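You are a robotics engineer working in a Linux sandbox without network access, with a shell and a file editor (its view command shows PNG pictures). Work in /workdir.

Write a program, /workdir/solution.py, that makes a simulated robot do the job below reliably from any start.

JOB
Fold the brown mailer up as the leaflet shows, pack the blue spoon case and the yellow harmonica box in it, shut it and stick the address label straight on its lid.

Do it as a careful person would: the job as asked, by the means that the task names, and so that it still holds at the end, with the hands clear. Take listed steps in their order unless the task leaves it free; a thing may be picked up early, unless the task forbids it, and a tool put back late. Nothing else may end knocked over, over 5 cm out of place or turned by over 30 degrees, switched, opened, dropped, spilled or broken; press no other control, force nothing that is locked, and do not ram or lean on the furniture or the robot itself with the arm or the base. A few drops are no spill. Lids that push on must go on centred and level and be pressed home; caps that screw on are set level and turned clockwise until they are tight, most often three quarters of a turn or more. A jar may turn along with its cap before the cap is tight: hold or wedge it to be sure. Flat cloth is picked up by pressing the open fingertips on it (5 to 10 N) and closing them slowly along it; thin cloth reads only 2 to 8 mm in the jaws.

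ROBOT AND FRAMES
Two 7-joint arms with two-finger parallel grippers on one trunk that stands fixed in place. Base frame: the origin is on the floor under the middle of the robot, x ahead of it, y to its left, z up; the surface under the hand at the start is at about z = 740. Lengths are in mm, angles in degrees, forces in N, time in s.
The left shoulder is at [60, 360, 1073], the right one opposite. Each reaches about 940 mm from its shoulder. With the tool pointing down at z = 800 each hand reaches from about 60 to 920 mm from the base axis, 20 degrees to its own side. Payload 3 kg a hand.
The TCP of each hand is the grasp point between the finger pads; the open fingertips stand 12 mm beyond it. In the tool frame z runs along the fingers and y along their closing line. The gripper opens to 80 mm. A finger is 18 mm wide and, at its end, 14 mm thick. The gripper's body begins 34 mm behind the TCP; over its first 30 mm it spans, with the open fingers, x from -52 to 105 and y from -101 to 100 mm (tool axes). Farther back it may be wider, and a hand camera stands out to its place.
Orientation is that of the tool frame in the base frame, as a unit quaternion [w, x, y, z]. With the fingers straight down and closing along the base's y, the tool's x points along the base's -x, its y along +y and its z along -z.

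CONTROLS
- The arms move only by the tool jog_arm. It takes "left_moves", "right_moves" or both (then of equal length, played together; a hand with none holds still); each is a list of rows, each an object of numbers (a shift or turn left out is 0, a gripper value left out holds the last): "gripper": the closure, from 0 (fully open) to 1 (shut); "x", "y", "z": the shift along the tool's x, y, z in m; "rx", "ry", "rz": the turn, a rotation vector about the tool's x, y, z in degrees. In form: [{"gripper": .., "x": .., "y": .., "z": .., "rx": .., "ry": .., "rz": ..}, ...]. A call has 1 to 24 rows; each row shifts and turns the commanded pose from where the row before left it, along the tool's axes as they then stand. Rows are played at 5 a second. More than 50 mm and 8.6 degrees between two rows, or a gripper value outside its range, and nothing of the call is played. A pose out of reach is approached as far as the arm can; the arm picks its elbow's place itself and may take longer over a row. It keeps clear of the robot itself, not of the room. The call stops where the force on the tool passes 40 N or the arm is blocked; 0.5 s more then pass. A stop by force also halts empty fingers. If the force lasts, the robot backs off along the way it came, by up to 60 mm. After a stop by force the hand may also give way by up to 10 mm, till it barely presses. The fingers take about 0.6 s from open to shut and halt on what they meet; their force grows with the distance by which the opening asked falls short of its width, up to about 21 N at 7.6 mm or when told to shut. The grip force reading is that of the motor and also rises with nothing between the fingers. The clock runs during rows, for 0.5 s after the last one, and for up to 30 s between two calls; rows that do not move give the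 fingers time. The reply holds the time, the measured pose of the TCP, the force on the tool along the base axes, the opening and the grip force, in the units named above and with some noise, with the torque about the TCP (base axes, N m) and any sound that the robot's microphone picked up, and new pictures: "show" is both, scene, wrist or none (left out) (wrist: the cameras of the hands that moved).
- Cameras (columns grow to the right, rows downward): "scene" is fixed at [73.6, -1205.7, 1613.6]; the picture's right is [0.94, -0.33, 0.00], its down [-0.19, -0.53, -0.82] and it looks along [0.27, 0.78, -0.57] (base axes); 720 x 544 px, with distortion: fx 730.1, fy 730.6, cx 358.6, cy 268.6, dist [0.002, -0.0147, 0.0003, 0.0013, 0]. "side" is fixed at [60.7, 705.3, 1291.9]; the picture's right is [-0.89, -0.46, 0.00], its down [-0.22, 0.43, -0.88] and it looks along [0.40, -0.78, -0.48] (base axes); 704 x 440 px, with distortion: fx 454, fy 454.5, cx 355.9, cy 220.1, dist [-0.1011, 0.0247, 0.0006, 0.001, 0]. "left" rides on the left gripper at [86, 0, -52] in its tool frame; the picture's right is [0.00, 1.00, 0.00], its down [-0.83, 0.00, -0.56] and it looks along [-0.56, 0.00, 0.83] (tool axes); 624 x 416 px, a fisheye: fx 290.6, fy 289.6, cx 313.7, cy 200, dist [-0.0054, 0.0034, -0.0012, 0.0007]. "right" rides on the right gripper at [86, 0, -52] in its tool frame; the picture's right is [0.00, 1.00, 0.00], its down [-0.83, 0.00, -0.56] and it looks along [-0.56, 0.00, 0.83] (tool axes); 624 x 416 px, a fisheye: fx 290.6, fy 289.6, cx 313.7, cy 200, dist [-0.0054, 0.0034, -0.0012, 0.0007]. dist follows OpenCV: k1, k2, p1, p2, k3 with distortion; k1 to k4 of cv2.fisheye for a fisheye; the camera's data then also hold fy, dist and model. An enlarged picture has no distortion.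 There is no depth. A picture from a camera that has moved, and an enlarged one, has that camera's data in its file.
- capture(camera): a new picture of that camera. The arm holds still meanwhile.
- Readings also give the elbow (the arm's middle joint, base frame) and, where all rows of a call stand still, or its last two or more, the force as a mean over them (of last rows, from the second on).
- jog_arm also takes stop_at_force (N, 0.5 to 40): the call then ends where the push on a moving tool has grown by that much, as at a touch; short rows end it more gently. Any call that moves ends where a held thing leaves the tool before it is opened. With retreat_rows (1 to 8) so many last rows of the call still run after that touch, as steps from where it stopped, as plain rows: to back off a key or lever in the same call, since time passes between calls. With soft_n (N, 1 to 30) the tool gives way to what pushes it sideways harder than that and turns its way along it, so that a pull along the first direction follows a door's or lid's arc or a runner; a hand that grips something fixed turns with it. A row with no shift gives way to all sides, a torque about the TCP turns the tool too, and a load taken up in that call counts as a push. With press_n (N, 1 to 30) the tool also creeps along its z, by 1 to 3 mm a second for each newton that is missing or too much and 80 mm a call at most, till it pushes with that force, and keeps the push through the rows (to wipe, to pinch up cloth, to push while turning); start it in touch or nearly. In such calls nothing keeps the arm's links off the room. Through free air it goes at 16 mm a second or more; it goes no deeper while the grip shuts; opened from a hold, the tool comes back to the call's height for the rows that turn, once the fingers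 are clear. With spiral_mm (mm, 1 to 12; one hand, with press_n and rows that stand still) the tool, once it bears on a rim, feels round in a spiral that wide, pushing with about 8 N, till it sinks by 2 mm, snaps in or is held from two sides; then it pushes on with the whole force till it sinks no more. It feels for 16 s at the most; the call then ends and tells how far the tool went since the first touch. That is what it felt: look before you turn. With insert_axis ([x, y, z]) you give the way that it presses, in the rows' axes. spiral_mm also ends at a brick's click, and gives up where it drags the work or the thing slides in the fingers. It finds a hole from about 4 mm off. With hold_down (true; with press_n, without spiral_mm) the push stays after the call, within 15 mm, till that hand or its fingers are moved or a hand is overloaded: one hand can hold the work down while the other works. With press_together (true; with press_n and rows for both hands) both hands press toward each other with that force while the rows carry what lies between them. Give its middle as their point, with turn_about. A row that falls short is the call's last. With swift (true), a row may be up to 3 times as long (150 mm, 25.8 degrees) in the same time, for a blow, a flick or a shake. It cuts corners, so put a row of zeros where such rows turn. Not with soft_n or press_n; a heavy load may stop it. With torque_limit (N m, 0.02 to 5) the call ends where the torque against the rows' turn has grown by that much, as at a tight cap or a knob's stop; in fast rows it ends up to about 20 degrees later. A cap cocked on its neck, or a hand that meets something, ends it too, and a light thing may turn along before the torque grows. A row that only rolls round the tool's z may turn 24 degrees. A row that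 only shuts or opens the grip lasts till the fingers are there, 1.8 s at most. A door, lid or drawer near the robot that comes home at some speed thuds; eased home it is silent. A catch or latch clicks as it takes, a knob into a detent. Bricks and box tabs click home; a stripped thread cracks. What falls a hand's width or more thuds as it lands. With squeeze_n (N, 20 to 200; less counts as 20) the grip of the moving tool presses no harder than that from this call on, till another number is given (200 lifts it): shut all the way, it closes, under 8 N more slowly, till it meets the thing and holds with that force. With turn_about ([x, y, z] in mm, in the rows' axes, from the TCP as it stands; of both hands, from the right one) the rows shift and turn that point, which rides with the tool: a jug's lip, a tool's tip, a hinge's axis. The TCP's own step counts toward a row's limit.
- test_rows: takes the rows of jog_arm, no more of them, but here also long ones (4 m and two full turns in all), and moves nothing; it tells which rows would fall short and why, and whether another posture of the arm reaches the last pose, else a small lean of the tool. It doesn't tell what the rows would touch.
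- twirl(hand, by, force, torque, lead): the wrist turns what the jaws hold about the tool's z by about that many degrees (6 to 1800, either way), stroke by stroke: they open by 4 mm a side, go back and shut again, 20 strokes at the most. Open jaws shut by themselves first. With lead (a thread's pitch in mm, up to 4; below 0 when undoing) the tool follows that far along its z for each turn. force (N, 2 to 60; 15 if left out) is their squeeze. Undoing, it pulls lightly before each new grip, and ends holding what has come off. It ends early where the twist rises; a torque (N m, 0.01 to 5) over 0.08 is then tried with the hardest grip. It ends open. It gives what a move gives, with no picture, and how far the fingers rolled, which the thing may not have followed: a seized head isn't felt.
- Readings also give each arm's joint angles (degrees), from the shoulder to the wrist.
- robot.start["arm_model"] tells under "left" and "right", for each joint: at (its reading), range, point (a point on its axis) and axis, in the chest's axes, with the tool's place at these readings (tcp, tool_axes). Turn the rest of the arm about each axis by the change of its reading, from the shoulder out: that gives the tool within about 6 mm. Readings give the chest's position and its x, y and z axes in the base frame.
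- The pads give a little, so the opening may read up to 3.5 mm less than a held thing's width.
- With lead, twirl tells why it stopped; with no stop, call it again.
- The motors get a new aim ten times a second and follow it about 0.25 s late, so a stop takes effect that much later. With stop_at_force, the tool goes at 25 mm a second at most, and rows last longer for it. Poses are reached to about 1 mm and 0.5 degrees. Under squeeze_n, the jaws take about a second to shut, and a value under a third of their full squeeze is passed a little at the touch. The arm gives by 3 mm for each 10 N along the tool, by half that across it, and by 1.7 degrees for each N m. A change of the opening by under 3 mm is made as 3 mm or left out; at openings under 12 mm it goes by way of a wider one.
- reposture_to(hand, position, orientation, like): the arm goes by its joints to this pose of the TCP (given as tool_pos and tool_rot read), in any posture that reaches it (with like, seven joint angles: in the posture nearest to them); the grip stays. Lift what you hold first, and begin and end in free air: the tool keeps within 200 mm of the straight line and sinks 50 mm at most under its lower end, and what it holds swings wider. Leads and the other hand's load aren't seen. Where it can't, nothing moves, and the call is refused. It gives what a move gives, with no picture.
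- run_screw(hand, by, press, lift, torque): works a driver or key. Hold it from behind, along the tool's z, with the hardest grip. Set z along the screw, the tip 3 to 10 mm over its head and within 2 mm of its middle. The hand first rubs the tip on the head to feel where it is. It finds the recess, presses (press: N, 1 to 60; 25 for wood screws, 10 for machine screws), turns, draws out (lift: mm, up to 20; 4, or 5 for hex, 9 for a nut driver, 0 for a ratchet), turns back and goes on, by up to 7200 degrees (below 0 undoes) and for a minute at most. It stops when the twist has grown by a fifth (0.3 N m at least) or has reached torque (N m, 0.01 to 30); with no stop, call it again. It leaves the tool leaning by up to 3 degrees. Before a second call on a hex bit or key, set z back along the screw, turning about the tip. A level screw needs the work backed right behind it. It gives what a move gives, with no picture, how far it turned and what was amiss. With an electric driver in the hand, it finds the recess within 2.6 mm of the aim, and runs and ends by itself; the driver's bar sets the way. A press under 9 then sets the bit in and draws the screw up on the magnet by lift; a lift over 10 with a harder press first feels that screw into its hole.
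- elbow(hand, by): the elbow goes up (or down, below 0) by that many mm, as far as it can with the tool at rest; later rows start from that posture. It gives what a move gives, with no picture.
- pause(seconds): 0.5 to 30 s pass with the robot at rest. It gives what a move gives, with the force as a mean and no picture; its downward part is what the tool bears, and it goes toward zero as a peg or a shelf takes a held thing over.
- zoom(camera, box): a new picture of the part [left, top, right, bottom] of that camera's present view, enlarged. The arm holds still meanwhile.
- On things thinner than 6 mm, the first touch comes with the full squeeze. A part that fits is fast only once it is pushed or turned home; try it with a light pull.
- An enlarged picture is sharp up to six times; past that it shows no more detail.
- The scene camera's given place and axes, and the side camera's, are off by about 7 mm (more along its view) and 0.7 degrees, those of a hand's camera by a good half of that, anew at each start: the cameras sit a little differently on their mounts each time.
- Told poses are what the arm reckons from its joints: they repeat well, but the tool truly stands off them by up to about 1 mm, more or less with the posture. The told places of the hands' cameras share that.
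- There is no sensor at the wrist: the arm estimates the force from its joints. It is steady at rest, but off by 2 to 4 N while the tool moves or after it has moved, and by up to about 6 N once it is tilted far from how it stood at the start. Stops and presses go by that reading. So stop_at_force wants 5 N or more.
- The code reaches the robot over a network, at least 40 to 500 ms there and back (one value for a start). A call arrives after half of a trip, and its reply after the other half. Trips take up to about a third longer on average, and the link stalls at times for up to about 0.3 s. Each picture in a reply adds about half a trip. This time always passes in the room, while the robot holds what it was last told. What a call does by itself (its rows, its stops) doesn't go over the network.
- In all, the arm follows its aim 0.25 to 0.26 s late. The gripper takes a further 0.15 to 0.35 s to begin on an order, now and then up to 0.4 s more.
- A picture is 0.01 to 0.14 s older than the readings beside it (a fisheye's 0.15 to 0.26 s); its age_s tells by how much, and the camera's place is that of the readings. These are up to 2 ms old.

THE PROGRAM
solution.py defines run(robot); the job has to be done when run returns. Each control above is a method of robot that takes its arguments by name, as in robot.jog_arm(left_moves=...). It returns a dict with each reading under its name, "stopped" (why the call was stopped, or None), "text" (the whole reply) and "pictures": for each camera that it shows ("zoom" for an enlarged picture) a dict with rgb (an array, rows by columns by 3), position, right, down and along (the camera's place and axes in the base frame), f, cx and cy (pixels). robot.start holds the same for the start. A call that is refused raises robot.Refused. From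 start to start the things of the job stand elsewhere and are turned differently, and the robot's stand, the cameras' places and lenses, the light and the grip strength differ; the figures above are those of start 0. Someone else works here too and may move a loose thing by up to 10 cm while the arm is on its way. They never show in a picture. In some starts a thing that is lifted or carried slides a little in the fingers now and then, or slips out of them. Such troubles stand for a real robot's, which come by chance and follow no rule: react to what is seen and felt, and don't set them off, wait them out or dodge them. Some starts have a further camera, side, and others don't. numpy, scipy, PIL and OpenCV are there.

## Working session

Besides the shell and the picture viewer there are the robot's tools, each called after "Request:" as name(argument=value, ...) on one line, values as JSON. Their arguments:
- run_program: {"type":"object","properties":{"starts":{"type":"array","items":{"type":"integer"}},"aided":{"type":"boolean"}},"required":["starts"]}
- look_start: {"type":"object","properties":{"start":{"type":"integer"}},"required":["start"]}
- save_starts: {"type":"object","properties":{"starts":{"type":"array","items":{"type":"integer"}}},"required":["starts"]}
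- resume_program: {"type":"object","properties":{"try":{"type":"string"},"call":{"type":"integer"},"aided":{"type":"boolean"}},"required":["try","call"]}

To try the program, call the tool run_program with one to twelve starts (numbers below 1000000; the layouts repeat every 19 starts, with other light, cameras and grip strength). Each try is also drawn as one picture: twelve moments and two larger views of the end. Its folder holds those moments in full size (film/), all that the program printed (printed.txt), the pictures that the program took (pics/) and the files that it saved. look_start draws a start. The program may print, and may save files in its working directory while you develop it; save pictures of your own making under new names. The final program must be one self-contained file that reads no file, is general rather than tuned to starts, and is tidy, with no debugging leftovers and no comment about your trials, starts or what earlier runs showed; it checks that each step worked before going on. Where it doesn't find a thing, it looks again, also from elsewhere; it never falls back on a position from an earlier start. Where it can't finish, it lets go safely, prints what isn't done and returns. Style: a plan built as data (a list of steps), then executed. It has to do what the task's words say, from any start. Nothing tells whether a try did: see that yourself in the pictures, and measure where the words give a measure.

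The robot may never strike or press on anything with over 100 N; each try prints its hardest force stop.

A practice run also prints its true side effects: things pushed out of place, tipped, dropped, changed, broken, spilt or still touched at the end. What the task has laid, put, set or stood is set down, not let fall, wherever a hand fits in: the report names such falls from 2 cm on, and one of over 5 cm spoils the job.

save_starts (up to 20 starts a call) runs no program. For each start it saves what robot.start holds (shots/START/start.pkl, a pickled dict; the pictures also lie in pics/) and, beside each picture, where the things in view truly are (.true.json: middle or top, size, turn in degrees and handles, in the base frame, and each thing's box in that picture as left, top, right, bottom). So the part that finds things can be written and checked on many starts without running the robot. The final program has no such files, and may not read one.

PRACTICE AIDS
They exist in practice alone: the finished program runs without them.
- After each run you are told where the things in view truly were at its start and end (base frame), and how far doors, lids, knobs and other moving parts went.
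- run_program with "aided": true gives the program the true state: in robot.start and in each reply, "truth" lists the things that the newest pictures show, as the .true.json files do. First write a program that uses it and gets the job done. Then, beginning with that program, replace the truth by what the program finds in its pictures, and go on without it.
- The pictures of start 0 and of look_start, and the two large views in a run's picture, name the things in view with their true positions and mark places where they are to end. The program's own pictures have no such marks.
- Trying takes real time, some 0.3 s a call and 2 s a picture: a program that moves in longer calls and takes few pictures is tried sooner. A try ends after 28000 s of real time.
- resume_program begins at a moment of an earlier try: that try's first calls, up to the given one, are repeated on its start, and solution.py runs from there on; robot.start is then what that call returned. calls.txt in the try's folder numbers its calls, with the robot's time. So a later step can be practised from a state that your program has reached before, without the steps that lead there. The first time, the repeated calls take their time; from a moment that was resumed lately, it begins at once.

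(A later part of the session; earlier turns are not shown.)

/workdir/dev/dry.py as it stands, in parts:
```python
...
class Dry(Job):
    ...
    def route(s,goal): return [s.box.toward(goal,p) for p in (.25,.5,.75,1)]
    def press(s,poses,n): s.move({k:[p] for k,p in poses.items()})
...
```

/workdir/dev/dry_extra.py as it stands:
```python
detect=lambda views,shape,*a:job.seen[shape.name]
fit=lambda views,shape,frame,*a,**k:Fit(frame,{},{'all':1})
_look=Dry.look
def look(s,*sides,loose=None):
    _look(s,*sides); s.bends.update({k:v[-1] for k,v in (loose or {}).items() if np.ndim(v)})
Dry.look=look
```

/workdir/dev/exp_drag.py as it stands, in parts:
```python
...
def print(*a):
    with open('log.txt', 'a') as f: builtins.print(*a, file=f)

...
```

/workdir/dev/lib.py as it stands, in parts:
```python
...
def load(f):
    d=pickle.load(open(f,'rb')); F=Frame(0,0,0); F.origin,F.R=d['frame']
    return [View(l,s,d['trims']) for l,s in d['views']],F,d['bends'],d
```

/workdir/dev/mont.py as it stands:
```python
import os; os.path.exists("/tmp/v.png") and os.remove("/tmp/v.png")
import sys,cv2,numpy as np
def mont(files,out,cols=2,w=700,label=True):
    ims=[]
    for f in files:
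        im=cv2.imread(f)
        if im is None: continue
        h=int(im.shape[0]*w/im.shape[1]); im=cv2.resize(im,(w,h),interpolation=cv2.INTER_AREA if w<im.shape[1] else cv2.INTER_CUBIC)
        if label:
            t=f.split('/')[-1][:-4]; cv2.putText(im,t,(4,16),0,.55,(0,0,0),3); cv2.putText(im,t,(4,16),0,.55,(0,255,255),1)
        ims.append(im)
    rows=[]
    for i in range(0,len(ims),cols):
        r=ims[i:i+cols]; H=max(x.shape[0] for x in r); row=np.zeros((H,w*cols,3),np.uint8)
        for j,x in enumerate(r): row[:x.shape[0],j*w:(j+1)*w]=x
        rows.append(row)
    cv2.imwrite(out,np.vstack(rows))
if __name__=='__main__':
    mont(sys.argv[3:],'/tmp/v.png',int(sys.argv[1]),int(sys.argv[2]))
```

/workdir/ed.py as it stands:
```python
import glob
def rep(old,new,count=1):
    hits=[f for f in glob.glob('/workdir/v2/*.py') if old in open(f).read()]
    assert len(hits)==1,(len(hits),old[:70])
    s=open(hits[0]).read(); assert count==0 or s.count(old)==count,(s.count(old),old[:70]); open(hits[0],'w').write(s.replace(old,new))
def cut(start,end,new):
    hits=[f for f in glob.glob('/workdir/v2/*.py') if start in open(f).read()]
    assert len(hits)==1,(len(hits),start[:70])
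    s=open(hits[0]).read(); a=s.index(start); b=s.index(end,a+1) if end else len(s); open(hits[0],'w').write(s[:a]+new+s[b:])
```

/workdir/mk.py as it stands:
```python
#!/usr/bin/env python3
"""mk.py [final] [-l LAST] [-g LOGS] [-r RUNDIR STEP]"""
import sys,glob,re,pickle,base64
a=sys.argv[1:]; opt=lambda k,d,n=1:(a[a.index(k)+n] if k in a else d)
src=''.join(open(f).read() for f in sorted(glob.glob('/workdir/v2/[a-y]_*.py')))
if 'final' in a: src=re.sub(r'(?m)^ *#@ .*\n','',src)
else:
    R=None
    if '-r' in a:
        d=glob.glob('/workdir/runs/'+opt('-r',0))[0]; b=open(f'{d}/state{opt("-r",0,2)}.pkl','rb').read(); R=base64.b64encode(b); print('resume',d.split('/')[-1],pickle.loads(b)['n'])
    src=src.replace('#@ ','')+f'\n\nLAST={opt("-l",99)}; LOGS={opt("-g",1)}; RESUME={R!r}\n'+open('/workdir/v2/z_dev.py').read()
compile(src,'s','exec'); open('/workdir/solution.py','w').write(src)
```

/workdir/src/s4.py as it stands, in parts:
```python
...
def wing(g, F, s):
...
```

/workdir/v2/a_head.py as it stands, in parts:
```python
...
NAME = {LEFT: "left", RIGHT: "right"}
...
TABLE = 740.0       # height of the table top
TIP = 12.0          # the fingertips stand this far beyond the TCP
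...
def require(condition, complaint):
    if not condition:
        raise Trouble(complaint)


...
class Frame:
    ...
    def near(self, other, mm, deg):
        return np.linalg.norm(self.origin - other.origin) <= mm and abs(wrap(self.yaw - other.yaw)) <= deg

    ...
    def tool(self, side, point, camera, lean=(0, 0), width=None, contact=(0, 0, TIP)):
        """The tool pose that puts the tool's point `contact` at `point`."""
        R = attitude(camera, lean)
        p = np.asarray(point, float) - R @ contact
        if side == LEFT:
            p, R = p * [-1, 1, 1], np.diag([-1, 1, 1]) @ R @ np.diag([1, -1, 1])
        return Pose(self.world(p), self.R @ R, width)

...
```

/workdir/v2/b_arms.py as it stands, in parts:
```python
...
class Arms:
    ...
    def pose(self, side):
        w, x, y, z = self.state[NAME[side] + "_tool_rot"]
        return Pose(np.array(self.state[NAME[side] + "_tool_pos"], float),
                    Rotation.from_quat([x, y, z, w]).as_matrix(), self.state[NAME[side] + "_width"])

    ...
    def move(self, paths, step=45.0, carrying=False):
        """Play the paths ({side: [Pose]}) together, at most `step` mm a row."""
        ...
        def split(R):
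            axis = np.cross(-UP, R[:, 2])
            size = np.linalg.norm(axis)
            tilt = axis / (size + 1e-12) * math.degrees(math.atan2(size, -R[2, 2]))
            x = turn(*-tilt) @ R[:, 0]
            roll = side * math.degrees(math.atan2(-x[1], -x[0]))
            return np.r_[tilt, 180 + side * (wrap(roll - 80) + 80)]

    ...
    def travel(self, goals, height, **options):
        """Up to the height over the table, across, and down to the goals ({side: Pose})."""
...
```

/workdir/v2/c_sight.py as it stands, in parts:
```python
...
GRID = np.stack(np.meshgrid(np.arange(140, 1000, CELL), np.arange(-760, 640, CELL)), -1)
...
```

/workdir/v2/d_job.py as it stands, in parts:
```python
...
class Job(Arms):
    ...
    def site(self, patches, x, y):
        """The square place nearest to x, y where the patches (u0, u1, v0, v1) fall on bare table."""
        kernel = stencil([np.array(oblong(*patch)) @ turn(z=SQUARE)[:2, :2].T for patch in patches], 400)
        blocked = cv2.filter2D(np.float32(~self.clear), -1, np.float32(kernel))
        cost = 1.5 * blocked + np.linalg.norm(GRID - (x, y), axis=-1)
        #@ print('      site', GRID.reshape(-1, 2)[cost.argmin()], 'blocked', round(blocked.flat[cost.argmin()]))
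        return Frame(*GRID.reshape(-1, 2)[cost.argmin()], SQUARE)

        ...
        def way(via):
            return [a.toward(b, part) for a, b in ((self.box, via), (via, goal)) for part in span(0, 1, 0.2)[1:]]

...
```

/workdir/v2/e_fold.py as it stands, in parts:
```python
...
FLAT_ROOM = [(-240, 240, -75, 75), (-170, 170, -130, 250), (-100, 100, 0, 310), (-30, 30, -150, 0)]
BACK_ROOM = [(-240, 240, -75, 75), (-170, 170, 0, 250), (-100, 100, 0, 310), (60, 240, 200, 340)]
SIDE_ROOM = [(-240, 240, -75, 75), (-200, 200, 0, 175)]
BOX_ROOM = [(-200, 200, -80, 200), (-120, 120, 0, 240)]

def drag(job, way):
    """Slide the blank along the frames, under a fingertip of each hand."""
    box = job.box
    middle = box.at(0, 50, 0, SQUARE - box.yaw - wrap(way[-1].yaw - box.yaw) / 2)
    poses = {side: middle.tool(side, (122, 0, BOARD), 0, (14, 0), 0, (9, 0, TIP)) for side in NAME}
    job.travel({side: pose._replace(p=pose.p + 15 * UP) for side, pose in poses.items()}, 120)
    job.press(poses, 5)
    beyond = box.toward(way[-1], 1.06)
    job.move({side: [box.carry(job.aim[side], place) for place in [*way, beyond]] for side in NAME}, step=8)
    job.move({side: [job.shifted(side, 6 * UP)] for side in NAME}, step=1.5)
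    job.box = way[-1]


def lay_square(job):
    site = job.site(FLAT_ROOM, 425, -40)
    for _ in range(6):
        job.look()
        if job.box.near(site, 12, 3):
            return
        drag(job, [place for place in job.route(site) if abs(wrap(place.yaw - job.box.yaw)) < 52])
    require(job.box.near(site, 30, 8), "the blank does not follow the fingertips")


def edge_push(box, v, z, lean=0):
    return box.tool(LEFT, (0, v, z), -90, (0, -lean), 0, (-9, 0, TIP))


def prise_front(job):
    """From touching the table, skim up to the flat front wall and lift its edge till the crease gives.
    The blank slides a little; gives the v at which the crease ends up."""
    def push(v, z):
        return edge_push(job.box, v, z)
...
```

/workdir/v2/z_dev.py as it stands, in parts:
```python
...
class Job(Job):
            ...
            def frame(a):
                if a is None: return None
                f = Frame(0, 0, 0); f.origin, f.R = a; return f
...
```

Request:
run_program(starts=[42,43,45], aided=true)

```text
start 42: the program ran to its end; ended at 157 s after 110 calls; force stops 0; side effects: none; picture: runs/088_start42/film.png
truly, at the start (base frame, mm): brown mailer middle [523.0, -222.0, 741.0], turned -7.0 degrees; blue spoon case middle [559.0, 267.0, 756.0], turned 102.0 degrees; brown mailer inside top [524.0, -218.0, 743.0], turned -7.0 degrees; yellow harmonica box middle [473.0, 253.0, 757.0], turned 95.0 degrees; address label middle [430.0, -492.0, 815.0], turned -96.0 degrees; brown mailer tuck flap middle [556.0, 50.0, 741.0], turned to -0.0 degrees (shut 90.0, open 0.0); brown mailer left lid wing middle [433.0, -23.0, 741.0], turned to 0.0 degrees (shut 90.0, open 0.0); brown mailer lid middle [546.0, -38.0, 741.0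], turned to 0.0 degrees (shut 90.0, open 0.0); label feeder middle [465.0, -496.0, 777.0], turned -96.0 degrees; sold tray middle [516.0, 260.0, 745.0], turned 99.0 degrees; brown mailer left back ear middle [407.0, -115.0, 741.0], turned to 0.0 degrees (shut 90.0, open 0.0); brown mailer back wall middle [535.0, -129.0, 741.0], turned to -0.0 degrees (shut 90.0, open 0.0); brown mailer front wall middle [512.0, -315.0, 741.0], turned to 0.0 degrees (shut 90.0, open 0.0); brown mailer right lid wing middle [659.0, -50.0, 741.0], turned to 0.0 degrees (shut 90.0, open 0.0); brown mailer right front ear middle [640.0, -329.0, 741.0], turned to -0.0 degrees (shut 90.0, open 0.0); brown mailer left front ear middle [385.0, -298.0, 741.0], turned to -0.0 degrees (shut 90.0, open 0.0)
truly, at the end (base frame, mm): brown mailer middle [456.0, -96.0, 742.0], turned -102.0 degrees; blue spoon case middle [559.0, 267.0, 756.0], turned 102.0 degrees; brown mailer inside top [460.0, -97.0, 743.0], turned -102.0 degrees; yellow harmonica box middle [473.0, 253.0, 757.0], turned 95.0 degrees; address label middle [430.0, -492.0, 815.0], turned -96.0 degrees; brown mailer left back ear middle [573.0, 10.0, 742.0], turned to 0.0 degrees (shut 90.0, open 0.0); brown mailer right back ear middle [520.0, -241.0, 742.0], turned to 0.1 degrees (shut 90.0, open 0.0); brown mailer left lid wing middle [663.0, -24.0, 742.0], turned to 0.1 degrees (shut 90.0, open 0.0); brown mailer right lid wing middle [616.0, -246.0, 742.0], turned to 0.0 degrees (shut 90.0, open 0.0); brown mailer right outer wall middle [429.0, -227.0, 742.0], turned to 0.0 degrees (shut 90.0, open 0.0); brown mailer right wall top middle [422.0, -259.0, 742.0], turned to 0.0 degrees (shut 90.0, open 0.0); brown mailer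 left outer wall middle [484.0, 34.0, 742.0], turned to 0.1 degrees (shut 90.0, open 0.0); brown mailer left wall top middle [490.0, 66.0, 742.0], turned to -0.1 degrees (shut 90.0, open 0.0); brown mailer back wall middle [548.0, -116.0, 742.0], turned to -0.0 degrees (shut 90.0, open 0.0); brown mailer right inner wall middle [415.0, -290.0, 742.0], turned to 0.0 degrees (shut 90.0, open 0.0); brown mailer lid middle [638.0, -135.0, 741.0], turned to 0.0 degrees (shut 90.0, open 0.0)
truly, parts that move: brown mailer tuck flap turns from 90 (shut) to 0 (open) degrees: -0 at the start, -0 to -0 on the way, 0 at the end; brown mailer left lid wing turns from 90 (shut) to 0 (open) degrees: 0 at the start, 0 to 0.4 on the way, 0.1 at the end; brown mailer lid turns from 90 (shut) to 0 (open) degrees: 0 at the start, -0.1 to 0 on the way, 0 at the end; brown mailer left back ear turns from 90 (shut) to 0 (open) degrees: 0 at the start, 0 to 1 on the way, 0 at the end; brown mailer back wall turns from 90 (shut) to 0 (open) degrees: -0 at the start, -0 to -0 on the way, -0 at the end; brown mailer front wall turns from 90 (shut) to 0 (open) degrees: 0 at the start, 0 to 0 on the way, 0 at the end; brown mailer right lid wing turns from 90 (shut) to 0 (open) degrees: 0 at the start, 0 to 0.5 on the way, 0 at the end; brown mailer right front ear turns from 90 (shut) to 0 (open) degrees: -0 at the start, -0 to -0 on the way, 0 at the end

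start 43: the program ran to its end; ended at 171 s after 106 calls; force stops 1, the hardest at 40 N; side effects: none; picture: runs/088_start43/film.png
truly, at the start (base frame, mm): brown mailer middle [354.0, -90.0, 741.0], turned -118.0 degrees; blue spoon case middle [344.0, 321.0, 756.0], turned -156.0 degrees; brown mailer inside top [357.0, -92.0, 743.0], turned -118.0 degrees; yellow harmonica box middle [376.0, 239.0, 757.0], turned -163.0 degrees; address label middle [327.0, -431.0, 815.0], turned -115.0 degrees; brown mailer tuck flap middle [595.0, -220.0, 741.0], turned to -0.0 degrees (shut 90.0, open 0.0); brown mailer lid middle [517.0, -178.0, 741.0], turned to 0.0 degrees (shut 90.0, open 0.0); brown mailer right lid wing middle [465.0, -279.0, 741.0], turned to 0.0 degrees (shut 90.0, open 0.0); brown mailer left lid wing middle [573.0, -79.0, 741.0], turned to 0.0 degrees (shut 90.0, open 0.0); brown mailer back wall middle [436.0, -135.0, 741.0], turned to -0.0 degrees (shut 90.0, open 0.0); brown mailer right back ear middle [374.0, -247.0, 741.0], turned to 0.0 degrees (shut 90.0, open 0.0); brown mailer left back ear middle [496.0, -21.0, 741.0], turned to 0.0 degrees (shut 90.0, open 0.0); mailer leaflet middle [866.0, -44.0, 873.0], turned -91.0 degrees; label feeder middle [359.0, -447.0, 777.0], turned -115.0 degrees; brown mailer left inner wall middle [448.0, 84.0, 741.0], turned to 0.0 degrees (shut 90.0, open 0.0); brown mailer right outer wall middle [291.0, -207.0, 741.0], turned to 0.0 degrees (shut 90.0, open 0.0)
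truly, at the end (base frame, mm): brown mailer middle [360.0, -97.0, 742.0], turned -102.0 degrees; blue spoon case middle [344.0, 321.0, 756.0], turned -156.0 degrees; brown mailer inside top [364.0, -98.0, 743.0], turned -102.0 degrees; yellow harmonica box middle [375.0, 239.0, 757.0], turned -163.0 degrees; address label middle [327.0, -431.0, 815.0], turned -115.0 degrees; brown mailer left back ear middle [477.0, 10.0, 742.0], turned to -0.0 degrees (shut 90.0, open 0.0); brown mailer right back ear middle [425.0, -242.0, 742.0], turned to 0.1 degrees (shut 90.0, open 0.0); brown mailer left lid wing middle [566.0, -23.0, 742.0], turned to 0.0 degrees (shut 90.0, open 0.0); brown mailer right lid wing middle [520.0, -246.0, 742.0], turned to 0.0 degrees (shut 90.0, open 0.0); brown mailer right outer wall middle [333.0, -227.0, 742.0], turned to 0.0 degrees (shut 90.0, open 0.0); brown mailer right wall top middle [327.0, -260.0, 742.0], turned to 0.0 degrees (shut 90.0, open 0.0); brown mailer left outer wall middle [387.0, 33.0, 742.0], turned to 0.0 degrees (shut 90.0, open 0.0); brown mailer back wall middle [452.0, -116.0, 742.0], turned to -0.0 degrees (shut 90.0, open 0.0); brown mailer left wall top middle [394.0, 65.0, 742.0], turned to -0.0 degrees (shut 90.0, open 0.0); brown mailer right inner wall middle [320.0, -291.0, 742.0], turned to 0.0 degrees (shut 90.0, open 0.0); brown mailer lid middle [542.0, -135.0, 741.0], turned to 0.0 degrees (shut 90.0, open 0.0)
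truly, parts that move: brown mailer tuck flap turns from 90 (shut) to 0 (open) degrees: -0 at the start, -0 to -0 on the way, -0 at the end; brown mailer lid turns from 90 (shut) to 0 (open) degrees: 0 at the start, 0 to 0.1 on the way, 0 at the end; brown mailer right lid wing turns from 90 (shut) to 0 (open) degrees: 0 at the start, 0 to 0.8 on the way, 0 at the end; brown mailer left lid wing turns from 90 (shut) to 0 (open) degrees: 0 at the start, 0 to 0.1 on the way, 0 at the end; brown mailer back wall turns from 90 (shut) to 0 (open) degrees: -0 at the start, -0.1 to -0 on the way, -0 at the end; brown mailer right back ear turns from 90 (shut) to 0 (open) degrees: 0 at the start, 0 to 0.1 on the way, 0.1 at the end; brown mailer left back ear turns from 90 (shut) to 0 (open) degrees: 0 at the start, 0 to 0.8 on the way, -0 at the end; brown mailer left inner wall turns from 90 (shut) to 0 (open) degrees: 0 at the start, 0 to 0 on the way, -0 at the end

start 45: the program ran to its end; ended at 148 s after 107 calls; force stops 1, the hardest at 40 N; side effects: none; picture: runs/088_start45/film.png
truly, at the start (base frame, mm): brown mailer middle [401.0, -54.0, 741.0], turned -136.0 degrees; blue spoon case middle [413.0, 251.0, 756.0], turned 121.0 degrees; brown mailer inside top [404.0, -56.0, 743.0], turned -136.0 degrees; yellow harmonica box middle [335.0, 210.0, 757.0], turned 114.0 degrees; address label middle [450.0, -449.0, 815.0], turned -122.0 degrees; brown mailer tuck flap middle [591.0, -250.0, 741.0], turned to -0.0 degrees (shut 90.0, open 0.0); brown mailer lid middle [530.0, -187.0, 741.0], turned to 0.0 degrees (shut 90.0, open 0.0); brown mailer right lid wing middle [449.0, -267.0, 741.0], turned to 0.0 degrees (shut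 90.0, open 0.0); brown mailer left inner wall middle [543.0, 84.0, 741.0], turned to 0.0 degrees (shut 90.0, open 0.0); sold tray middle [374.0, 231.0, 745.0], turned 118.0 degrees; brown mailer left lid wing middle [613.0, -109.0, 741.0], turned to 0.0 degrees (shut 90.0, open 0.0); label feeder middle [480.0, -468.0, 777.0], turned -122.0 degrees; brown mailer back wall middle [466.0, -121.0, 741.0], turned to -0.0 degrees (shut 90.0, open 0.0); brown mailer left front ear middle [429.0, 102.0, 741.0], turned to -0.0 degrees (shut 90.0, open 0.0); brown mailer left wall top middle [520.0, 62.0, 741.0], turned to 0.0 degrees (shut 90.0, open 0.0); brown mailer right back ear middle [373.0, -209.0, 741.0], turned to 0.0 degrees (shut 90.0, open 0.0)
truly, at the end (base frame, mm): brown mailer middle [409.0, -62.0, 741.0], turned -101.0 degrees; blue spoon case middle [389.0, 275.0, 756.0], turned 118.0 degrees; brown mailer inside top [413.0, -63.0, 743.0], turned -101.0 degrees; yellow harmonica box middle [312.0, 236.0, 757.0], turned 113.0 degrees; address label middle [450.0, -449.0, 815.0], turned -122.0 degrees; brown mailer left back ear middle [524.0, 46.0, 741.0], turned to 0.0 degrees (shut 90.0, open 0.0); brown mailer right back ear middle [474.0, -206.0, 742.0], turned to 0.1 degrees (shut 90.0, open 0.0); brown mailer left lid wing middle [614.0, 13.0, 741.0], turned to -0.0 degrees (shut 90.0, open 0.0); brown mailer right lid wing middle [570.0, -210.0, 742.0], turned to 0.2 degrees (shut 90.0, open 0.0); brown mailer right outer wall middle [383.0, -192.0, 742.0], turned to 0.0 degrees (shut 90.0, open 0.0); brown mailer right wall top middle [376.0, -224.0, 742.0], turned to 0.0 degrees (shut 90.0, open 0.0); brown mailer left outer wall middle [435.0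, 69.0, 742.0], turned to 0.0 degrees (shut 90.0, open 0.0); brown mailer left wall top middle [441.0, 101.0, 742.0], turned to -0.0 degrees (shut 90.0, open 0.0); brown mailer back wall middle [500.0, -80.0, 741.0], turned to -0.0 degrees (shut 90.0, open 0.0); brown mailer right inner wall middle [370.0, -256.0, 742.0], turned to 0.0 degrees (shut 90.0, open 0.0); brown mailer lid middle [590.0, -98.0, 742.0], turned to 0.0 degrees (shut 90.0, open 0.0)
truly, parts that move: brown mailer tuck flap turns from 90 (shut) to 0 (open) degrees: -0 at the start, -0 to -0 on the way, -0 at the end; brown mailer lid turns from 90 (shut) to 0 (open) degrees: 0 at the start, 0 to 0 on the way, 0 at the end; brown mailer right lid wing turns from 90 (shut) to 0 (open) degrees: 0 at the start, 0 to 1.1 on the way, 0.2 at the end; brown mailer left inner wall turns from 90 (shut) to 0 (open) degrees: 0 at the start, 0 to 0 on the way, -0 at the end; brown mailer left lid wing turns from 90 (shut) to 0 (open) degrees: 0 at the start, 0 to 0.2 on the way, -0 at the end; brown mailer back wall turns from 90 (shut) to 0 (open) degrees: -0 at the start, -0 to -0 on the way, -0 at the end; brown mailer left front ear turns from 90 (shut) to 0 (open) degrees: -0 at the start, -0 to -0 on the way, -0 at the end; brown mailer left wall top turns from 90 (shut) to 0 (open) degrees: 0 at the start, 0 to 0 on the way, -0 at the end
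```

```bash
cd /workdir; for d in runs/088*; do echo $d; grep -h '^EXP\|TEXT' $d/log.txt | cut -c5-130; done
```

```text
runs/088_start42
(1.3, 8) stop 0 miss 80 -1|21 of 123|-71 table 0.2 0.9 (1.1 2.7)(1.4 3.0)(1.0 3.2)
(1.3, 8) stop 0 miss 19 -5|5 of 120|-45 table 0.4 1.0 (1.3 1.9)(1.1 2.2)(1.2 2.0)
(1.3, 8) stop 0 miss -2 -7|0 of 57|19 table 0.3 0.8 (1.1 1.0)(0.9 1.4)(0.7 1.6)
(0.8, 8) stop 0 miss -7 6|0 of 46|-24 table 0.6 1.0 (0.9 1.8)(0.5 0.7)(0.5 0.9)
(0.8, 8) stop 0 miss -21 -4|-5 of 38|24 table 0.4 0.8 (0.8 0.9)(0.0 1.4)(0.4 1.7)
(0.8, 8) stop 0 miss -7 6|0 of 37|-19 table 0.2 1.0 (0.1 1.6)(0.7 1.2)(0.2 1.0)
(1.8, 8) stop 0 miss -22 -10|-7 of 38|24 table 0.3 0.9 (1.1 2.3)(1.5 1.7)(1.7 2.7)
(1.8, 8) stop 0 miss -8 5|0 of 55|-17 table 0.5 0.9 (1.3 2.4)(1.6 2.8)(1.5 2.0)
(1.8, 8) stop 0 miss -21 -2|-5 of 39|24 table 0.5 0.8 (1.8 1.6)(1.7 2.0)(1.7 2.4)
(1.3, 16) stop 0 miss -3 3|1 of 39|-19 table 0.5 0.7 (1.0 2.1)(1.2 1.8)(0.8 1.3)
(1.3, 16) stop 0 miss -16 -6|-4 of 42|23 table 0.3 0.8 (1.0 1.2)(1.3 1.8)(1.6 2.3)
(1.3, 16) stop 0 miss -7 5|0 of 53|-20 table 0.4 1.0 (1.2 2.2)(1.0 1.8)(0.9 1.6)
runs/088_start43
(1.3, 8) stop 0 miss -21 -6|-5 of 47|40 table 0.5 0.3 (1.4 0.9)(1.4 1.4)(1.4 1.1)
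(1.3, 8) stop 0 miss -6 5|1 of 36|-19 table 0.4 0.6 (1.1 1.2)(1.3 1.0)(1.8 1.1)
(1.3, 8) stop 0 miss -20 -6|-5 of 39|23 table 0.5 0.4 (1.8 0.8)(1.8 1.1)(1.3 1.1)
(0.8, 8) stop 0 miss -6 6|1 of 55|-19 table 0.5 0.2 (0.8 0.4)(0.9 1.2)(0.8 0.2)
XT[43] stopped in row 4 (right hand): the force on the tool passed its limit at 40 N (the readings are from after the stop); t
(0.8, 8) stop 1 miss -13 -32|-21 of 38|23 table 0.6 0.4 (0.9 0.1)
(0.8, 8) stop 0 miss 6 3|0 of 22|-3 table 0.4 0.4 (1.3 1.1)(1.1 1.3)(0.5 1.0)
(1.8, 8) stop 0 miss -13 -5|-3 of 44|24 table 0.4 0.3 (2.3 1.8)(2.4 2.1)(2.2 2.1)
(1.8, 8) stop 0 miss -6 5|0 of 52|-21 table 0.4 0.4 (2.7 2.0)(2.2 1.6)(2.3 2.2)
(1.8, 8) stop 0 miss -21 -6|-5 of 39|24 table 0.4 0.3 (2.3 1.5)(2.5 1.8)(2.4 1.9)
(1.3, 16) stop 0 miss -0 1|1 of 36|-19 table 0.6 0.5 (1.6 0.8)(1.7 1.7)(1.4 1.4)
(1.3, 16) stop 0 miss -17 -6|-4 of 44|23 table 0.4 0.3 (1.8 1.2)(1.9 1.2)(1.6 1.7)
(1.3, 16) stop 0 miss -6 5|0 of 54|-20 table 0.5 0.3 (1.5 1.2)(1.6 1.3)(1.0 1.3)
runs/088_start45
(1.3, 8) stop 0 miss -14 -3|-4 of 47|58 table 1.2 0.6 (0.8 0.9)(1.1 0.5)(1.5 1.1)
(1.3, 8) stop 0 miss 24 -7|6 of 41|-20 table 0.7 0.7 (1.5 1.0)(1.3 0.8)(1.1 1.2)
(1.3, 8) stop 0 miss 7 -6|1 of 61|18 table 0.7 0.6 (1.0 0.8)(1.3 1.0)(1.7 0.8)
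(0.8, 8) stop 0 miss -7 7|1 of 44|-25 table 0.7 0.5 (0.7 0.4)(0.2 0.7)(0.3 0.3)
XT[44] stopped in row 8 (right hand): the force on the tool passed its limit at 40 N (the readings are from after the stop); t
(0.8, 8) stop 1 miss -16 -20|-15 of 37|23 table 0.7 0.8 (0.8 0.1)
(0.8, 8) stop 0 miss 6 2|2 of 26|-9 table 0.8 0.8 (0.4 0.8)(0.9 1.2)(1.0 0.7)
(1.8, 8) stop 0 miss 1 -0|-1 of 44|22 table 0.9 0.5 (1.3 1.4)(2.0 1.3)(1.9 1.9)
(1.8, 8) stop 0 miss -5 6|1 of 51|-23 table 0.9 0.8 (1.5 1.2)(1.6 1.9)(1.5 1.5)
(1.8, 8) stop 0 miss -21 -6|-5 of 38|23 table 0.7 0.6 (1.4 1.7)(1.9 1.9)(1.9 1.7)
(1.3, 16) stop 0 miss 6 0|2 of 36|-19 table 0.9 0.6 (0.8 1.0)(1.2 1.0)(1.1 1.1)
(1.3, 16) stop 0 miss -2 1|-2 of 46|22 table 0.7 0.8 (1.0 1.3)(1.5 1.5)(2.1 1.4)
(1.3, 16) stop 0 miss -6 7|1 of 53|-22 table 0.6 0.7 (1.2 1.2)(1.3 1.3)(1.2 1.0)
```

```bash
cd /workdir; for s in 42 44 45 47 48 49; do echo "#### $s"; sed 's/ q[-0-9,]*//g' runs/086_start$s/log.txt | awk '/^== 2 /{f=1} f' | grep -v 'heard: click' | grep -B1 -A0 'SHOVED\|TEXT\|FAILED\|^[a-zA-Z]' | grep -v '^--' | cut -c1-175; done
```

```text
#### 42
[137] under   L(-46 -7 18)F(-3 -2 14)w70 R(86 261 54)F(-1 1 0)w0 box(-0 1 1|-0|0) back=25 fron=86
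  TEXT[139] the left wrist leant on something, up to 8 N
  TEXT[140] the left wrist leant on something, up to 8 N
[141] over    L(-45 -7 18)F(0 1 14)w70 R(72 7 201)F(-1 5 5)w0 box(1 -2 1|-5|0) tuck=-5 lid=7 back=105
  TEXT[142] the left wrist leant on something, up to 5 N
[223] 240     L(-101 24 39)F(-2 2 3)w3 R(88 -30 31)F(1 -2 3)w37 box(1 3 1|1|0) rtop=99 rinne=47
  TEXT[224] stopped in row 3 (right hand): the held thing left the tool; the commanded pose is now the measured one
[494] the label off (2.5 -0.4 -1.0|0.4) tilt 2
The mailer is folded, packed, shut and labelled.
#### 44
[122] under   L(-45 -8 18)F(-3 -2 14)w70 R(87 261 54)F(-0 -2 0)w0 box(-1 1 1|-0|0) fron=86
  TEXT[124] the left wrist leant on something, up to 8 N
  TEXT[125] the left wrist leant on something, up to 9 N
[126] over    L(-43 -7 18)F(1 1 13)w70 R(74 6 199)F(-2 3 0)w0 box(-1 1 1|1|0) back=107 lid=7 tuck=-5
  TEXT[127] the left wrist leant on something, up to 6 N
[326] got     L(-372 161 28)F(0 -0 3)w41 R(103 -43 77)F(-1 -2 9)w0 box(0 1 1|-0|0) 
  TEXT[328] stopped in row 10 (right hand): the force on the tool passed its limit at 40 N (the readings are from after the stop); the commanded pose is now the measured on
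pack the spoon case: stopped in row 10 (right hand): the force on the tool passed its limit at 40 N (the readings are from after the stop); the commanded pose is now the measu
   at ['pack:1124', 'travel:255', 'move:207']
[331] FAILED  L(-373 163 28)F(1 -1 3)w41 R(103 -43 78)F(-1 -1 -1)w0 box(5 5 1|-2|0) 
[501] the label off (-1.9 -0.7 -1.0|0.5) tilt 2
The mailer is folded, packed, shut and labelled.
#### 45
[160] under   L(-45 -9 18)F(-3 -2 17)w70 R(88 260 54)F(-0 -1 -2)w0 box(-0 1 1|-0|0) 
  TEXT[162] the left wrist leant on something, up to 11 N
  TEXT[163] the left wrist leant on something, up to 8 N
[164] over    L(-43 -10 18)F(-1 2 16)w70 R(74 7 201)F(2 8 5)w0 box(1 -3 1|-3|0) tuck=-6 lid=7 back=104
  TEXT[165] the left wrist leant on something, up to 6 N
[253] z7      L(-98 23 39)F(4 -1 3)w3 R(99 -28 30)F(2 -6 28)w13 box(1 -2 1|-1|0) rinne=104
  TEXT[254] stopped in row 4 (right hand): the force on the tool passed its limit at 40 N (the readings are from after the stop); the commanded pose is now the measured one
fold the right side: stopped in row 4 (right hand): the force on the tool passed its limit at 40 N (the readings are from after the stop); the commanded pose is now the measur
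   at ['fold_first_side:993', 'fold_side:972', 'go:182']
[255] FAILED  L(-98 24 39)F(-1 1 3)w3 R(100 -27 30)F(1 -1 5)w12 box(1 -1 1|-1|0) rtop=70 rinne=107
[325] open    L(-110 -27 89)F(-0 -3 4)w60 R(73 -66 47)F(1 1 6)w3 box(-1 -1 1|0|0) linne=13 ltop=29 lwall=90
  TEXT[327] stopped in row 13 (left hand): the held thing left the tool; the commanded pose is now the measured one
[495] 44      L(-103 -42 77)F(-2 -3 8)w0 R(14 -17 148)F(-1 -1 1)w80 box(1 2 1|-0|0) tuck=63 lid=44 back=91
  TEXT[496] stopped in row 8 (left hand): the force on the tool passed its limit at 40 N (the readings are from after the stop); the commanded pose is now the measured one
shut the lid: stopped in row 8 (left hand): the force on the tool passed its limit at 40 N (the readings are from after the stop); the commanded pose is now the measured one
   at ['shut:1208', 'go:182', 'move:207']
[497] FAILED  L(-103 -43 77)F(-0 -4 1)w7 R(13 -13 140)F(2 -2 0)w57 box(2 2 1|-0|0) tuck=76
[587] the label off (-2.4 2.2 -1.0|-0.1) tilt 2
The mailer is folded, packed, shut and labelled.
#### 47
[149] under   L(-46 -10 17)F(-2 -2 13)w70 R(88 261 54)F(-0 -0 -2)w0 box(1 1 1|0|0) fron=87
  TEXT[151] the left wrist leant on something, up to 7 N
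  TEXT[152] the left wrist leant on something, up to 7 N
[153] over    L(-44 -11 17)F(-2 0 14)w70 R(73 7 201)F(1 5 1)w0 box(1 -1 1|-2|0) lid=7 back=106 tuck=-6
  TEXT[154] the left wrist leant on something, up to 5 N
[270] 240     L(-89 -28 32)F(-2 1 4)w36 R(71 -67 48)F(3 0 -2)w3 box(-1 -2 1|-0|0) linne=46 ltop=99 lwall=90
  TEXT[271] stopped in row 3 (left hand): the held thing left the tool; the commanded pose is now the measured one
[516] the label off (0.5 1.5 -1.0|1.2) tilt 2
The mailer is folded, packed, shut and labelled.
#### 48
[99] under   L(-45 -8 18)F(-1 1 14)w70 R(86 261 53)F(2 0 1)w0 box(0 0 1|0|0) back=25
  TEXT[101] the left wrist leant on something, up to 9 N
  TEXT[102] the left wrist leant on something, up to 10 N
[103] over    L(-44 -9 18)F(2 3 13)w70 R(74 6 200)F(2 7 5)w0 box(1 -4 1|-7|0) lid=7 tuck=-6 back=104 fron=87
  TEXT[104] the left wrist leant on something, up to 6 N
[220] 250     L(-92 -28 29)F(1 0 -0)w26 R(72 -65 47)F(1 0 1)w3 box(-0 0 1|-0|0) linne=59
  TEXT[221] stopped in row 3 (left hand): the held thing left the tool; the commanded pose is now the measured one
[449] the label off (-1.4 -0.1 -1.0|-0.8) tilt 2
The mailer is folded, packed, shut and labelled.
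#### 49
[132] under   L(-45 -9 17)F(-3 -0 14)w70 R(86 260 53)F(-0 1 -1)w0 box(1 0 1|0|0) fron=85
  TEXT[134] the left wrist leant on something, up to 10 N
  TEXT[135] the left wrist leant on something, up to 10 N
[136] over    L(-43 -10 17)F(0 3 15)w70 R(73 6 202)F(2 7 5)w0 box(3 -4 1|-5|0) back=104 lid=7 tuck=-6
  TEXT[137] the left wrist leant on something, up to 6 N
== 7 fold the right side (call 194, 317 s) 
  TEXT[196] left hand out of reach, approached as far as the arm can: row 5 (row 5: the arm is stretched; short by 10.0 mm and 0.0 degrees)
fold the right side: an arm fell short of its pose
   at ['fold_first_side:990', 'take_ear:925', 'go:182']
[197] FAILED  L(-102 65 85)F(-0 0 2)w36 R(74 -64 47)F(-0 -1 -0)w3 box(-0 0 2|0|0) 
  TEXT[199] left hand out of reach, approached as far as the arm can: row 1 (row 1: the arm is stretched; short by 8.0 mm and 0.0 degrees)
the left hand could not draw back: an arm fell short of its pose
[210] pinch   L(-139 20 241)F(-1 0 -1)w80 R(76 -64 47)F(1 -0 -0)w3 box(1 1 2|0|0) fron=90
  TEXT[212] left hand out of reach, approached as far as the arm can: row 6 (row 6: the arm is stretched; short by 10.0 mm and 0.0 degrees)
fold the right side: an arm fell short of its pose
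   at ['fold_first_side:990', 'take_ear:925', 'go:182']
[213] FAILED  L(-101 71 79)F(-0 -0 2)w36 R(76 -64 47)F(1 1 1)w3 box(1 1 2|0|0) 
  TEXT[215] left hand out of reach, approached as far as the arm can: row 1 (row 1: the arm is stretched; short by 7.0 mm and 0.0 degrees)
the left hand could not draw back: an arm fell short of its pose
[226] pinch   L(-140 18 242)F(-0 1 -1)w80 R(77 -64 48)F(-0 -1 0)w3 box(2 0 2|1|0) fron=90
  TEXT[228] left hand out of reach, approached as far as the arm can: row 6 (row 6: the arm is stretched; short by 11.0 mm and 0.0 degrees)
fold the right side: an arm fell short of its pose
   at ['fold_first_side:990', 'take_ear:925', 'go:182']
[229] FAILED  L(-100 70 81)F(0 -0 -0)w36 R(77 -64 48)F(-0 -1 -0)w3 box(2 0 2|1|0) back=49
  TEXT[231] left hand out of reach, approached as far as the arm can: row 1 (row 1: the arm is stretched; short by 8.0 mm and 0.0 degrees)
the left hand could not draw back: an arm fell short of its pose
Not done: fold the right side; fold the left side; lay the lid back; fold the right wing; fold the left wing; pack the spoon case; push it to the back; pack the harmonica box;
```

```bash
cd /workdir; cat dev/dry.py; sed 's/ q[-0-9,]*//g' runs/086_start45/log.txt | awk '/^== 7 /{f=1} /^== 8 /{f=0} f' | cut -c1-170 | tail -32
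```

```text
"""dry.py first last [trials] [x y]: play the plan's steps on a fake robot; worst clearances per line"""
import sys; A=sys.argv[1:]; __name__='x'
exec(open('/workdir/dev/arm.py').read())
SRC=''.join(open(f).read() for f in sorted(glob.glob('/workdir/v2/[a-y]_*.py'))).split('\n')
first,last=int(A[0]),int(A[1]); trials=int(A[2]) if len(A)>2 else 2; OFF=np.array([float(a) for a in A[3:5]] or [0,0])
SKIP=('move','go','call','run','<module>','travel','press','grip','wait','rise','raise_elbow','jog_arm','play','note','<genexpr>','<listcomp>')
import os; Q=float(os.environ.get('Q',30)); worst={}; require=lambda *a:None
def swivel(side,pose,q3,q):
    for a in span(q[2],q3,5): q=solve(side,pose,a,q)
    return q
class Fake:
    Refused=KeyError
    def __init__(s,rng):
        s.rng=rng; s.q={'left':np.array([21.6,-2.2,6.3,125.6,.3,56.6,27.8]),'right':np.array([1.4,-31.4,4.6,149.3,2.7,62.1,4.1])}
        s.T={h:kin.fk(h,q) for h,q in s.q.items()}; s.w=dict(left=80,right=80); s.on=False; s.start=s.reply()
    def reply(s):
        r=dict(stopped=None,text='',time=0)
        for h,(p,R) in s.T.items():
            x,y,z,w=Rotation.from_matrix(R).as_quat(); r.update({h+'_tool_pos':p,h+'_tool_rot':[w,x,y,z],h+'_width':s.w[h],h+'_contact_force':[0,0,0],h+'_joint angles':s.q[h],h+'_grasp_force':0})
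        return r
    def note(s,where):
        if not s.on: return
        g=gap(s.q['left'],s.q['right']); key=(s.step,where)
        if g[0]<worst.get(key,(999,))[0]: worst[key]=(*g,*(np.round(q[[2,4,5]]).astype(int).tolist() for q in s.q.values()))
    def jog_arm(s,**a):
        where=[(t.lineno,t.name) for t in traceback.extract_stack() if t.name not in SKIP and t.filename=='<string>'][-1]
        rows={h:a[h+'_moves'] for h in s.q if h+'_moves' in a}
        for i in range(len(next(iter(rows.values())))):
            for h,rr in rows.items():
                r=rr[i]; p,R=s.T[h]; s.T[h]=p+R@[r['x'],r['y'],r['z']]*1000,R@turn(r['rx'],r['ry'],r['rz'])
                if 'gripper' in r: s.w[h]=80*(1-r['gripper'])
                if s.on:
                    s.q[h],e=kin.ik(h,s.q[h],*s.T[h],n=12)
                    if e>3: worst[(s.step,where,'reach')]=(-round(e),h,np.round(s.q[h]).tolist())
            s.note(where)
        return s.reply()
    def elbow(s,hand,by): return s.reply()
    def pause(s,seconds): return s.reply()
class Dry(Job):
    def raise_elbow(s,side):
        r=s.robot
        if r.on and not 0<r.q[NAME[side]][2]<50: r.q[NAME[side]]=swivel(side,s.aim[side],np.clip(r.q[NAME[side]][2],0,35),r.q[NAME[side]])
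    def untwist(s,side,goal):
        r=s.robot
        if r.on: r.q[NAME[side]]=solve(side,s.aim[side],Q+r.rng.uniform(-8,8))
    def photograph(s,*sides): return []
    def look(s,*sides,loose=None,**k):
        sides=sides or [side for side in NAME if not s.holds[side]]; s.rise({side:watching(s.box,side) for side in sides})
    def shows(s,*a,**k): return True
    def site(s,patches,x,y): return Frame(x+OFF[0],y+OFF[1],SQUARE)
    def route(s,goal): return [s.box.toward(goal,p) for p in (.25,.5,.75,1)]
    def press(s,poses,n): s.move({k:[p] for k,p in poses.items()})
exec(open('/workdir/dev/dry_extra.py').read())
for t in range(trials):
    r=Fake(np.random.default_rng(t)); job=Dry(r); job.box=Frame(425+OFF[0],-40+OFF[1],SQUARE); job.bends={k:0 for k in MAILER.panels}
    job.seen={SPOON_CASE.name:Frame(450,380,-100,TRAY),HARMONICA_BOX.name:Frame(450,290,-100,TRAY),LABEL.name:Frame(480,-450,-90,FEEDER)}
    for n,step in enumerate(PLAN[:last+1]):
        if n==0: continue
        if n==first:
            r.on=True
            for side in NAME: r.q[NAME[side]]=solve(side,job.aim[side],Q)
        r.step=n; step.action(job,*step.arguments)
if os.environ.get('S'):
    best={}
    for k,v in sorted(worst.items()):
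        if not str(v[1]).startswith('hand') or not str(v[2]).startswith('hand'): best[k[0]]=min(best.get(k[0],999),v[0])
    print(Q,best,[k[:2] for k in worst if len(k)>2])
else:
  for k,v in sorted(worst.items()):
    if v[0]<float(os.environ.get('T',35)): print(k[0],k[1][1],SRC[k[1][0]-1].strip()[:50],'|',*v)
== 7 fold the right side (call 224, 351 s) 
[229] righted L(-100 24 39)F(-0 -1 4)w3 R(76 -64 48)F(1 1 1)w3 box(-1 1 2|0|0) back=90
[236] look    sup 0.68 moved(-1 1|0.4) back~89 | box(0 0 1|-0|0) 
[239] rolled  L(-115 23 38)F(-1 -3 6)w3 R(255 -29 102)F(3 0 -0)w0 box(-8 0 42|1|23) lwall=23
[243] open    L(-100 24 39)F(-1 1 8)w3 R(112 -28 90)F(3 0 1)w60 box(-3 -4 1|-2|0) lwall=9 rwall=90 lbear=92 rtop=24 rinne=12
[246] 240     L(-99 24 39)F(-1 -1 5)w3 R(88 -29 31)F(-1 0 1)w36 box(-2 -4 1|-2|0) rtop=99 rinne=50
[248] 250     L(-98 24 39)F(-0 1 5)w3 R(93 -28 31)F(-2 1 0)w27 box(0 -2 2|-1|0) rinne=61
[251] shut    L(-98 24 39)F(3 -2 4)w3 R(99 -29 37)F(-2 1 -2)w14 box(1 -2 4|-1|1) rtop=73 rinne=99
[252] z11     L(-98 23 39)F(4 -1 3)w3 R(99 -28 33)F(2 -7 24)w14 box(1 -2 1|-1|0) lbear=90 rtop=71 rinne=102
[253] z7      L(-98 23 39)F(4 -1 3)w3 R(99 -28 30)F(2 -6 28)w13 box(1 -2 1|-1|0) rinne=104
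  TEXT[254] stopped in row 4 (right hand): the force on the tool passed its limit at 40 N (the readings are from after the stop); the commanded pose is now the measured o
fold the right side: stopped in row 4 (right hand): the force on the tool passed its limit at 40 N (the readings are from after the stop); the commanded pose is now the m
   at ['fold_first_side:993', 'fold_side:972', 'go:182']
[255] FAILED  L(-98 24 39)F(-1 1 3)w3 R(100 -27 30)F(1 -1 5)w12 box(1 -1 1|-1|0) rtop=70 rinne=107
[267] look    sup 0.48 moved(0 -4|-1.3) back~81 | box(-1 2 1|1|0) fron=88 rtop=77 rinne=102
[271] pinch   L(-141 21 242)F(0 -0 1)w80 R(76 -64 48)F(-0 1 0)w3 box(-0 0 2|0|0) back=84 fron=90
[276] righted L(-98 26 44)F(-0 3 11)w3 R(76 -65 48)F(1 2 -1)w3 box(1 1 2|-1|0) rtop=79 rinne=101
[282] look    sup 0.47 moved(-0 0|-0.7) back~88 | box(1 1 2|-0|0) lid=-3 back=91
[285] rolled  L(-115 24 42)F(-2 -4 18)w3 R(255 -30 102)F(3 -0 -0)w0 box(-8 -0 44|-0|24) lwall=24
[289] open    L(-97 24 44)F(-0 -3 12)w3 R(111 -29 89)F(1 -0 0)w60 box(2 1 2|1|0) lwall=10
[292] 240     L(-99 25 44)F(-2 1 12)w3 R(88 -29 32)F(1 -1 -2)w36 box(-1 1 1|-0|0) 
[294] 250     L(-99 25 44)F(-2 2 12)w3 R(92 -29 31)F(-0 0 -2)w26 box(-1 1 1|-0|0) 
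[297] shut    L(-99 25 44)F(-1 1 11)w3 R(99 -29 36)F(-1 1 -4)w9 box(0 1 2|-0|1) rtop=80
  TEXT[298] heard: click, click
[298] z11     L(-99 25 44)F(-0 3 10)w3 R(100 -29 32)F(5 -4 17)w9 box(0 -0 1|-0|0) 
[301] seated  L(-99 25 44)F(-1 3 11)w3 R(99 -29 29)F(3 -5 14)w16 box(0 -0 1|-0|0) rtop=83 rinne=96
[308] look    sup 0.38 moved(-1 3|-0.2) | box(1 -3 1|-0|0) 
```

```bash
cd /workdir; grep -h "site" runs/086_start49/log.txt | tr '\n' ' '; python3 dev/mont.py 4 300 runs/086_start4[2-9]/map.png
```

```text
      site [ 492. -108.] blocked 0       site [ 492. -108.] blocked 0       site [ 440. -108.] blocked 0       site [ 440. -108.] blocked 0       site [604. -64.] blocked 1       site [604. -64.] blocked 1 
```

View /tmp/v.png

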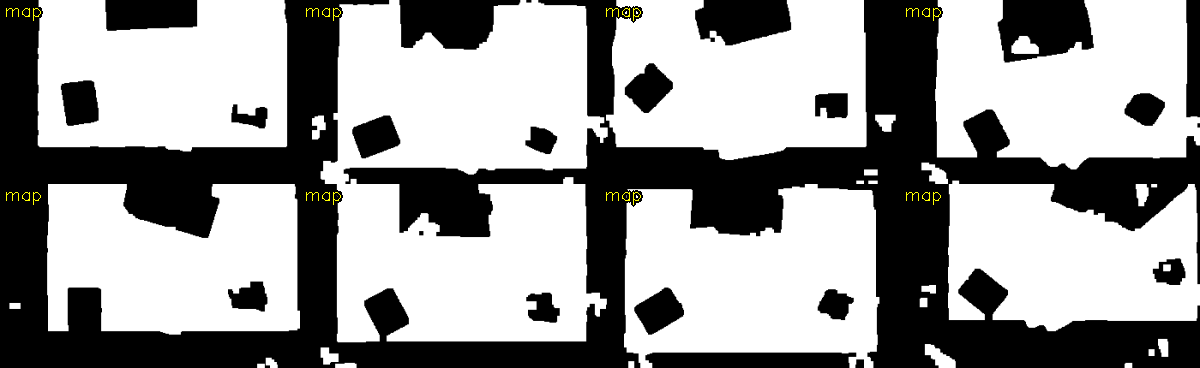

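```bash
cd /workdir; python3 - <<'E'
exec(open('/workdir/ed.py').read())
rep("""        cost = 1.5 * blocked + np.linalg.norm(GRID - (x, y), axis=-1)
""","""        cost = 1.5 * blocked + np.linalg.norm((GRID - (x, y)) * (2.5, 1), axis=-1) + 1e4 * (GRID[..., 0] > 560)
""")
cut("def drag(job, way):","def edge_push(",'''def drag(job, way):
    """Slide the blank along the frames, caged by a fingertip in each notch between back ear and lid wing.
    The fingertips feel for the table, and then keep just clear of it."""
    def notch(frame, side, out, z):
        return frame.tool(side, (133 + out, 133.5 + 0.6 * out, z), 0, width=0)

    job.travel({side: notch(job.box, side, 10, 15) for side in NAME}, 120)
    job.press({side: notch(job.box, side, 10, 0) for side in NAME}, 4)
    level = {side: job.pose(side).p[2] - TABLE - TIP + 1.7 for side in NAME}
    z = dict(level)
    job.move({side: [notch(job.box, side, 10, z[side])] for side in NAME})
    for frames in ([job.box], way[:3], way[3:6], way[6:]):
        for side in NAME:
            z[side] += 0.7 * (level[side] + TABLE + TIP - job.pose(side).p[2])
        job.move({side: [notch(frame, side, 0, z[side]) for frame in frames] for side in NAME}, step=10)
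        job.box = frames[-1]
    job.move({side: [notch(job.box, side, 4, z[side]), notch(job.box, side, 4, 20)] for side in NAME}, step=10)


def lay_square(job):
    site = job.site(FLAT_ROOM, 425, -40)
    for _ in range(4):
        job.look()
        if job.box.near(site, 12, 3):
            return
        drag(job, job.route(site))
    job.look()
    require(job.box.near(site, 30, 8), "the blank does not follow the fingertips")


''')
E
./mk.py; cat > dev/sites.py <<'E'
import glob,pickle,sys
exec(''.join(open(f).read() for f in sorted(glob.glob('/workdir/v2/[a-y]_*.py'))))
done={}
for f in sorted(glob.glob('/workdir/runs/*/state1.pkl'))[::-1]:
    n=int(f.split('start')[-1].split('/')[0])%19
    if n in done: continue
    try: st=pickle.load(open(f,'rb'))
    except Exception: continue
    class J: pass
    j=J(); 
    try: j.clear=np.unpackbits(st['clear'])[:GRID[...,0].size].reshape(GRID.shape[:2])>0
    except Exception: continue
    o=[]
    for P,x,y in ((FLAT_ROOM,425,-40),(BACK_ROOM,425,-40),(SIDE_ROOM+[(190,325,55,125)],520,0),(SIDE_ROOM+[(-325,-190,55,125)],520,0),(BOX_ROOM,470,0)):
        s=Job.site(j,P,x,y); o.append('(%d %d)'%tuple(s.origin[:2]))
    done[n]=f.split('/')[-2]+' '+' '.join(o)
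for n in sorted(done): print(n,done[n])
E
python3 dev/sites.py
```

```text
0 085_start38 (424 -76) (424 -76) (528 -8) (528 -8) (472 -36)
1 084_start39 (424 -40) (424 -40) (520 -16) (520 -16) (468 0)
2 084_start40 (424 -40) (424 -40) (520 -52) (536 -52) (468 -12)
3 085_start41 (424 -40) (424 -40) (520 0) (520 0) (472 0)
4 086_start42 (460 -68) (424 -64) (520 -64) (524 -132) (468 -24)
5 086_start43 (428 -64) (424 -64) (524 -24) (524 -24) (472 -8)
6 086_start44 (428 -40) (424 -40) (520 0) (520 -28) (468 0)
7 086_start45 (420 -108) (420 -108) (524 -56) (524 -56) (472 -44)
8 086_start46 (460 -80) (408 -80) (520 -76) (520 -76) (468 -40)
9 086_start47 (424 -112) (408 -112) (524 -68) (524 -68) (472 -56)
10 086_start48 (424 -40) (424 -52) (520 0) (520 0) (468 0)
11 086_start49 (492 -108) (440 -108) (520 -108) (520 -108) (472 -68)
```

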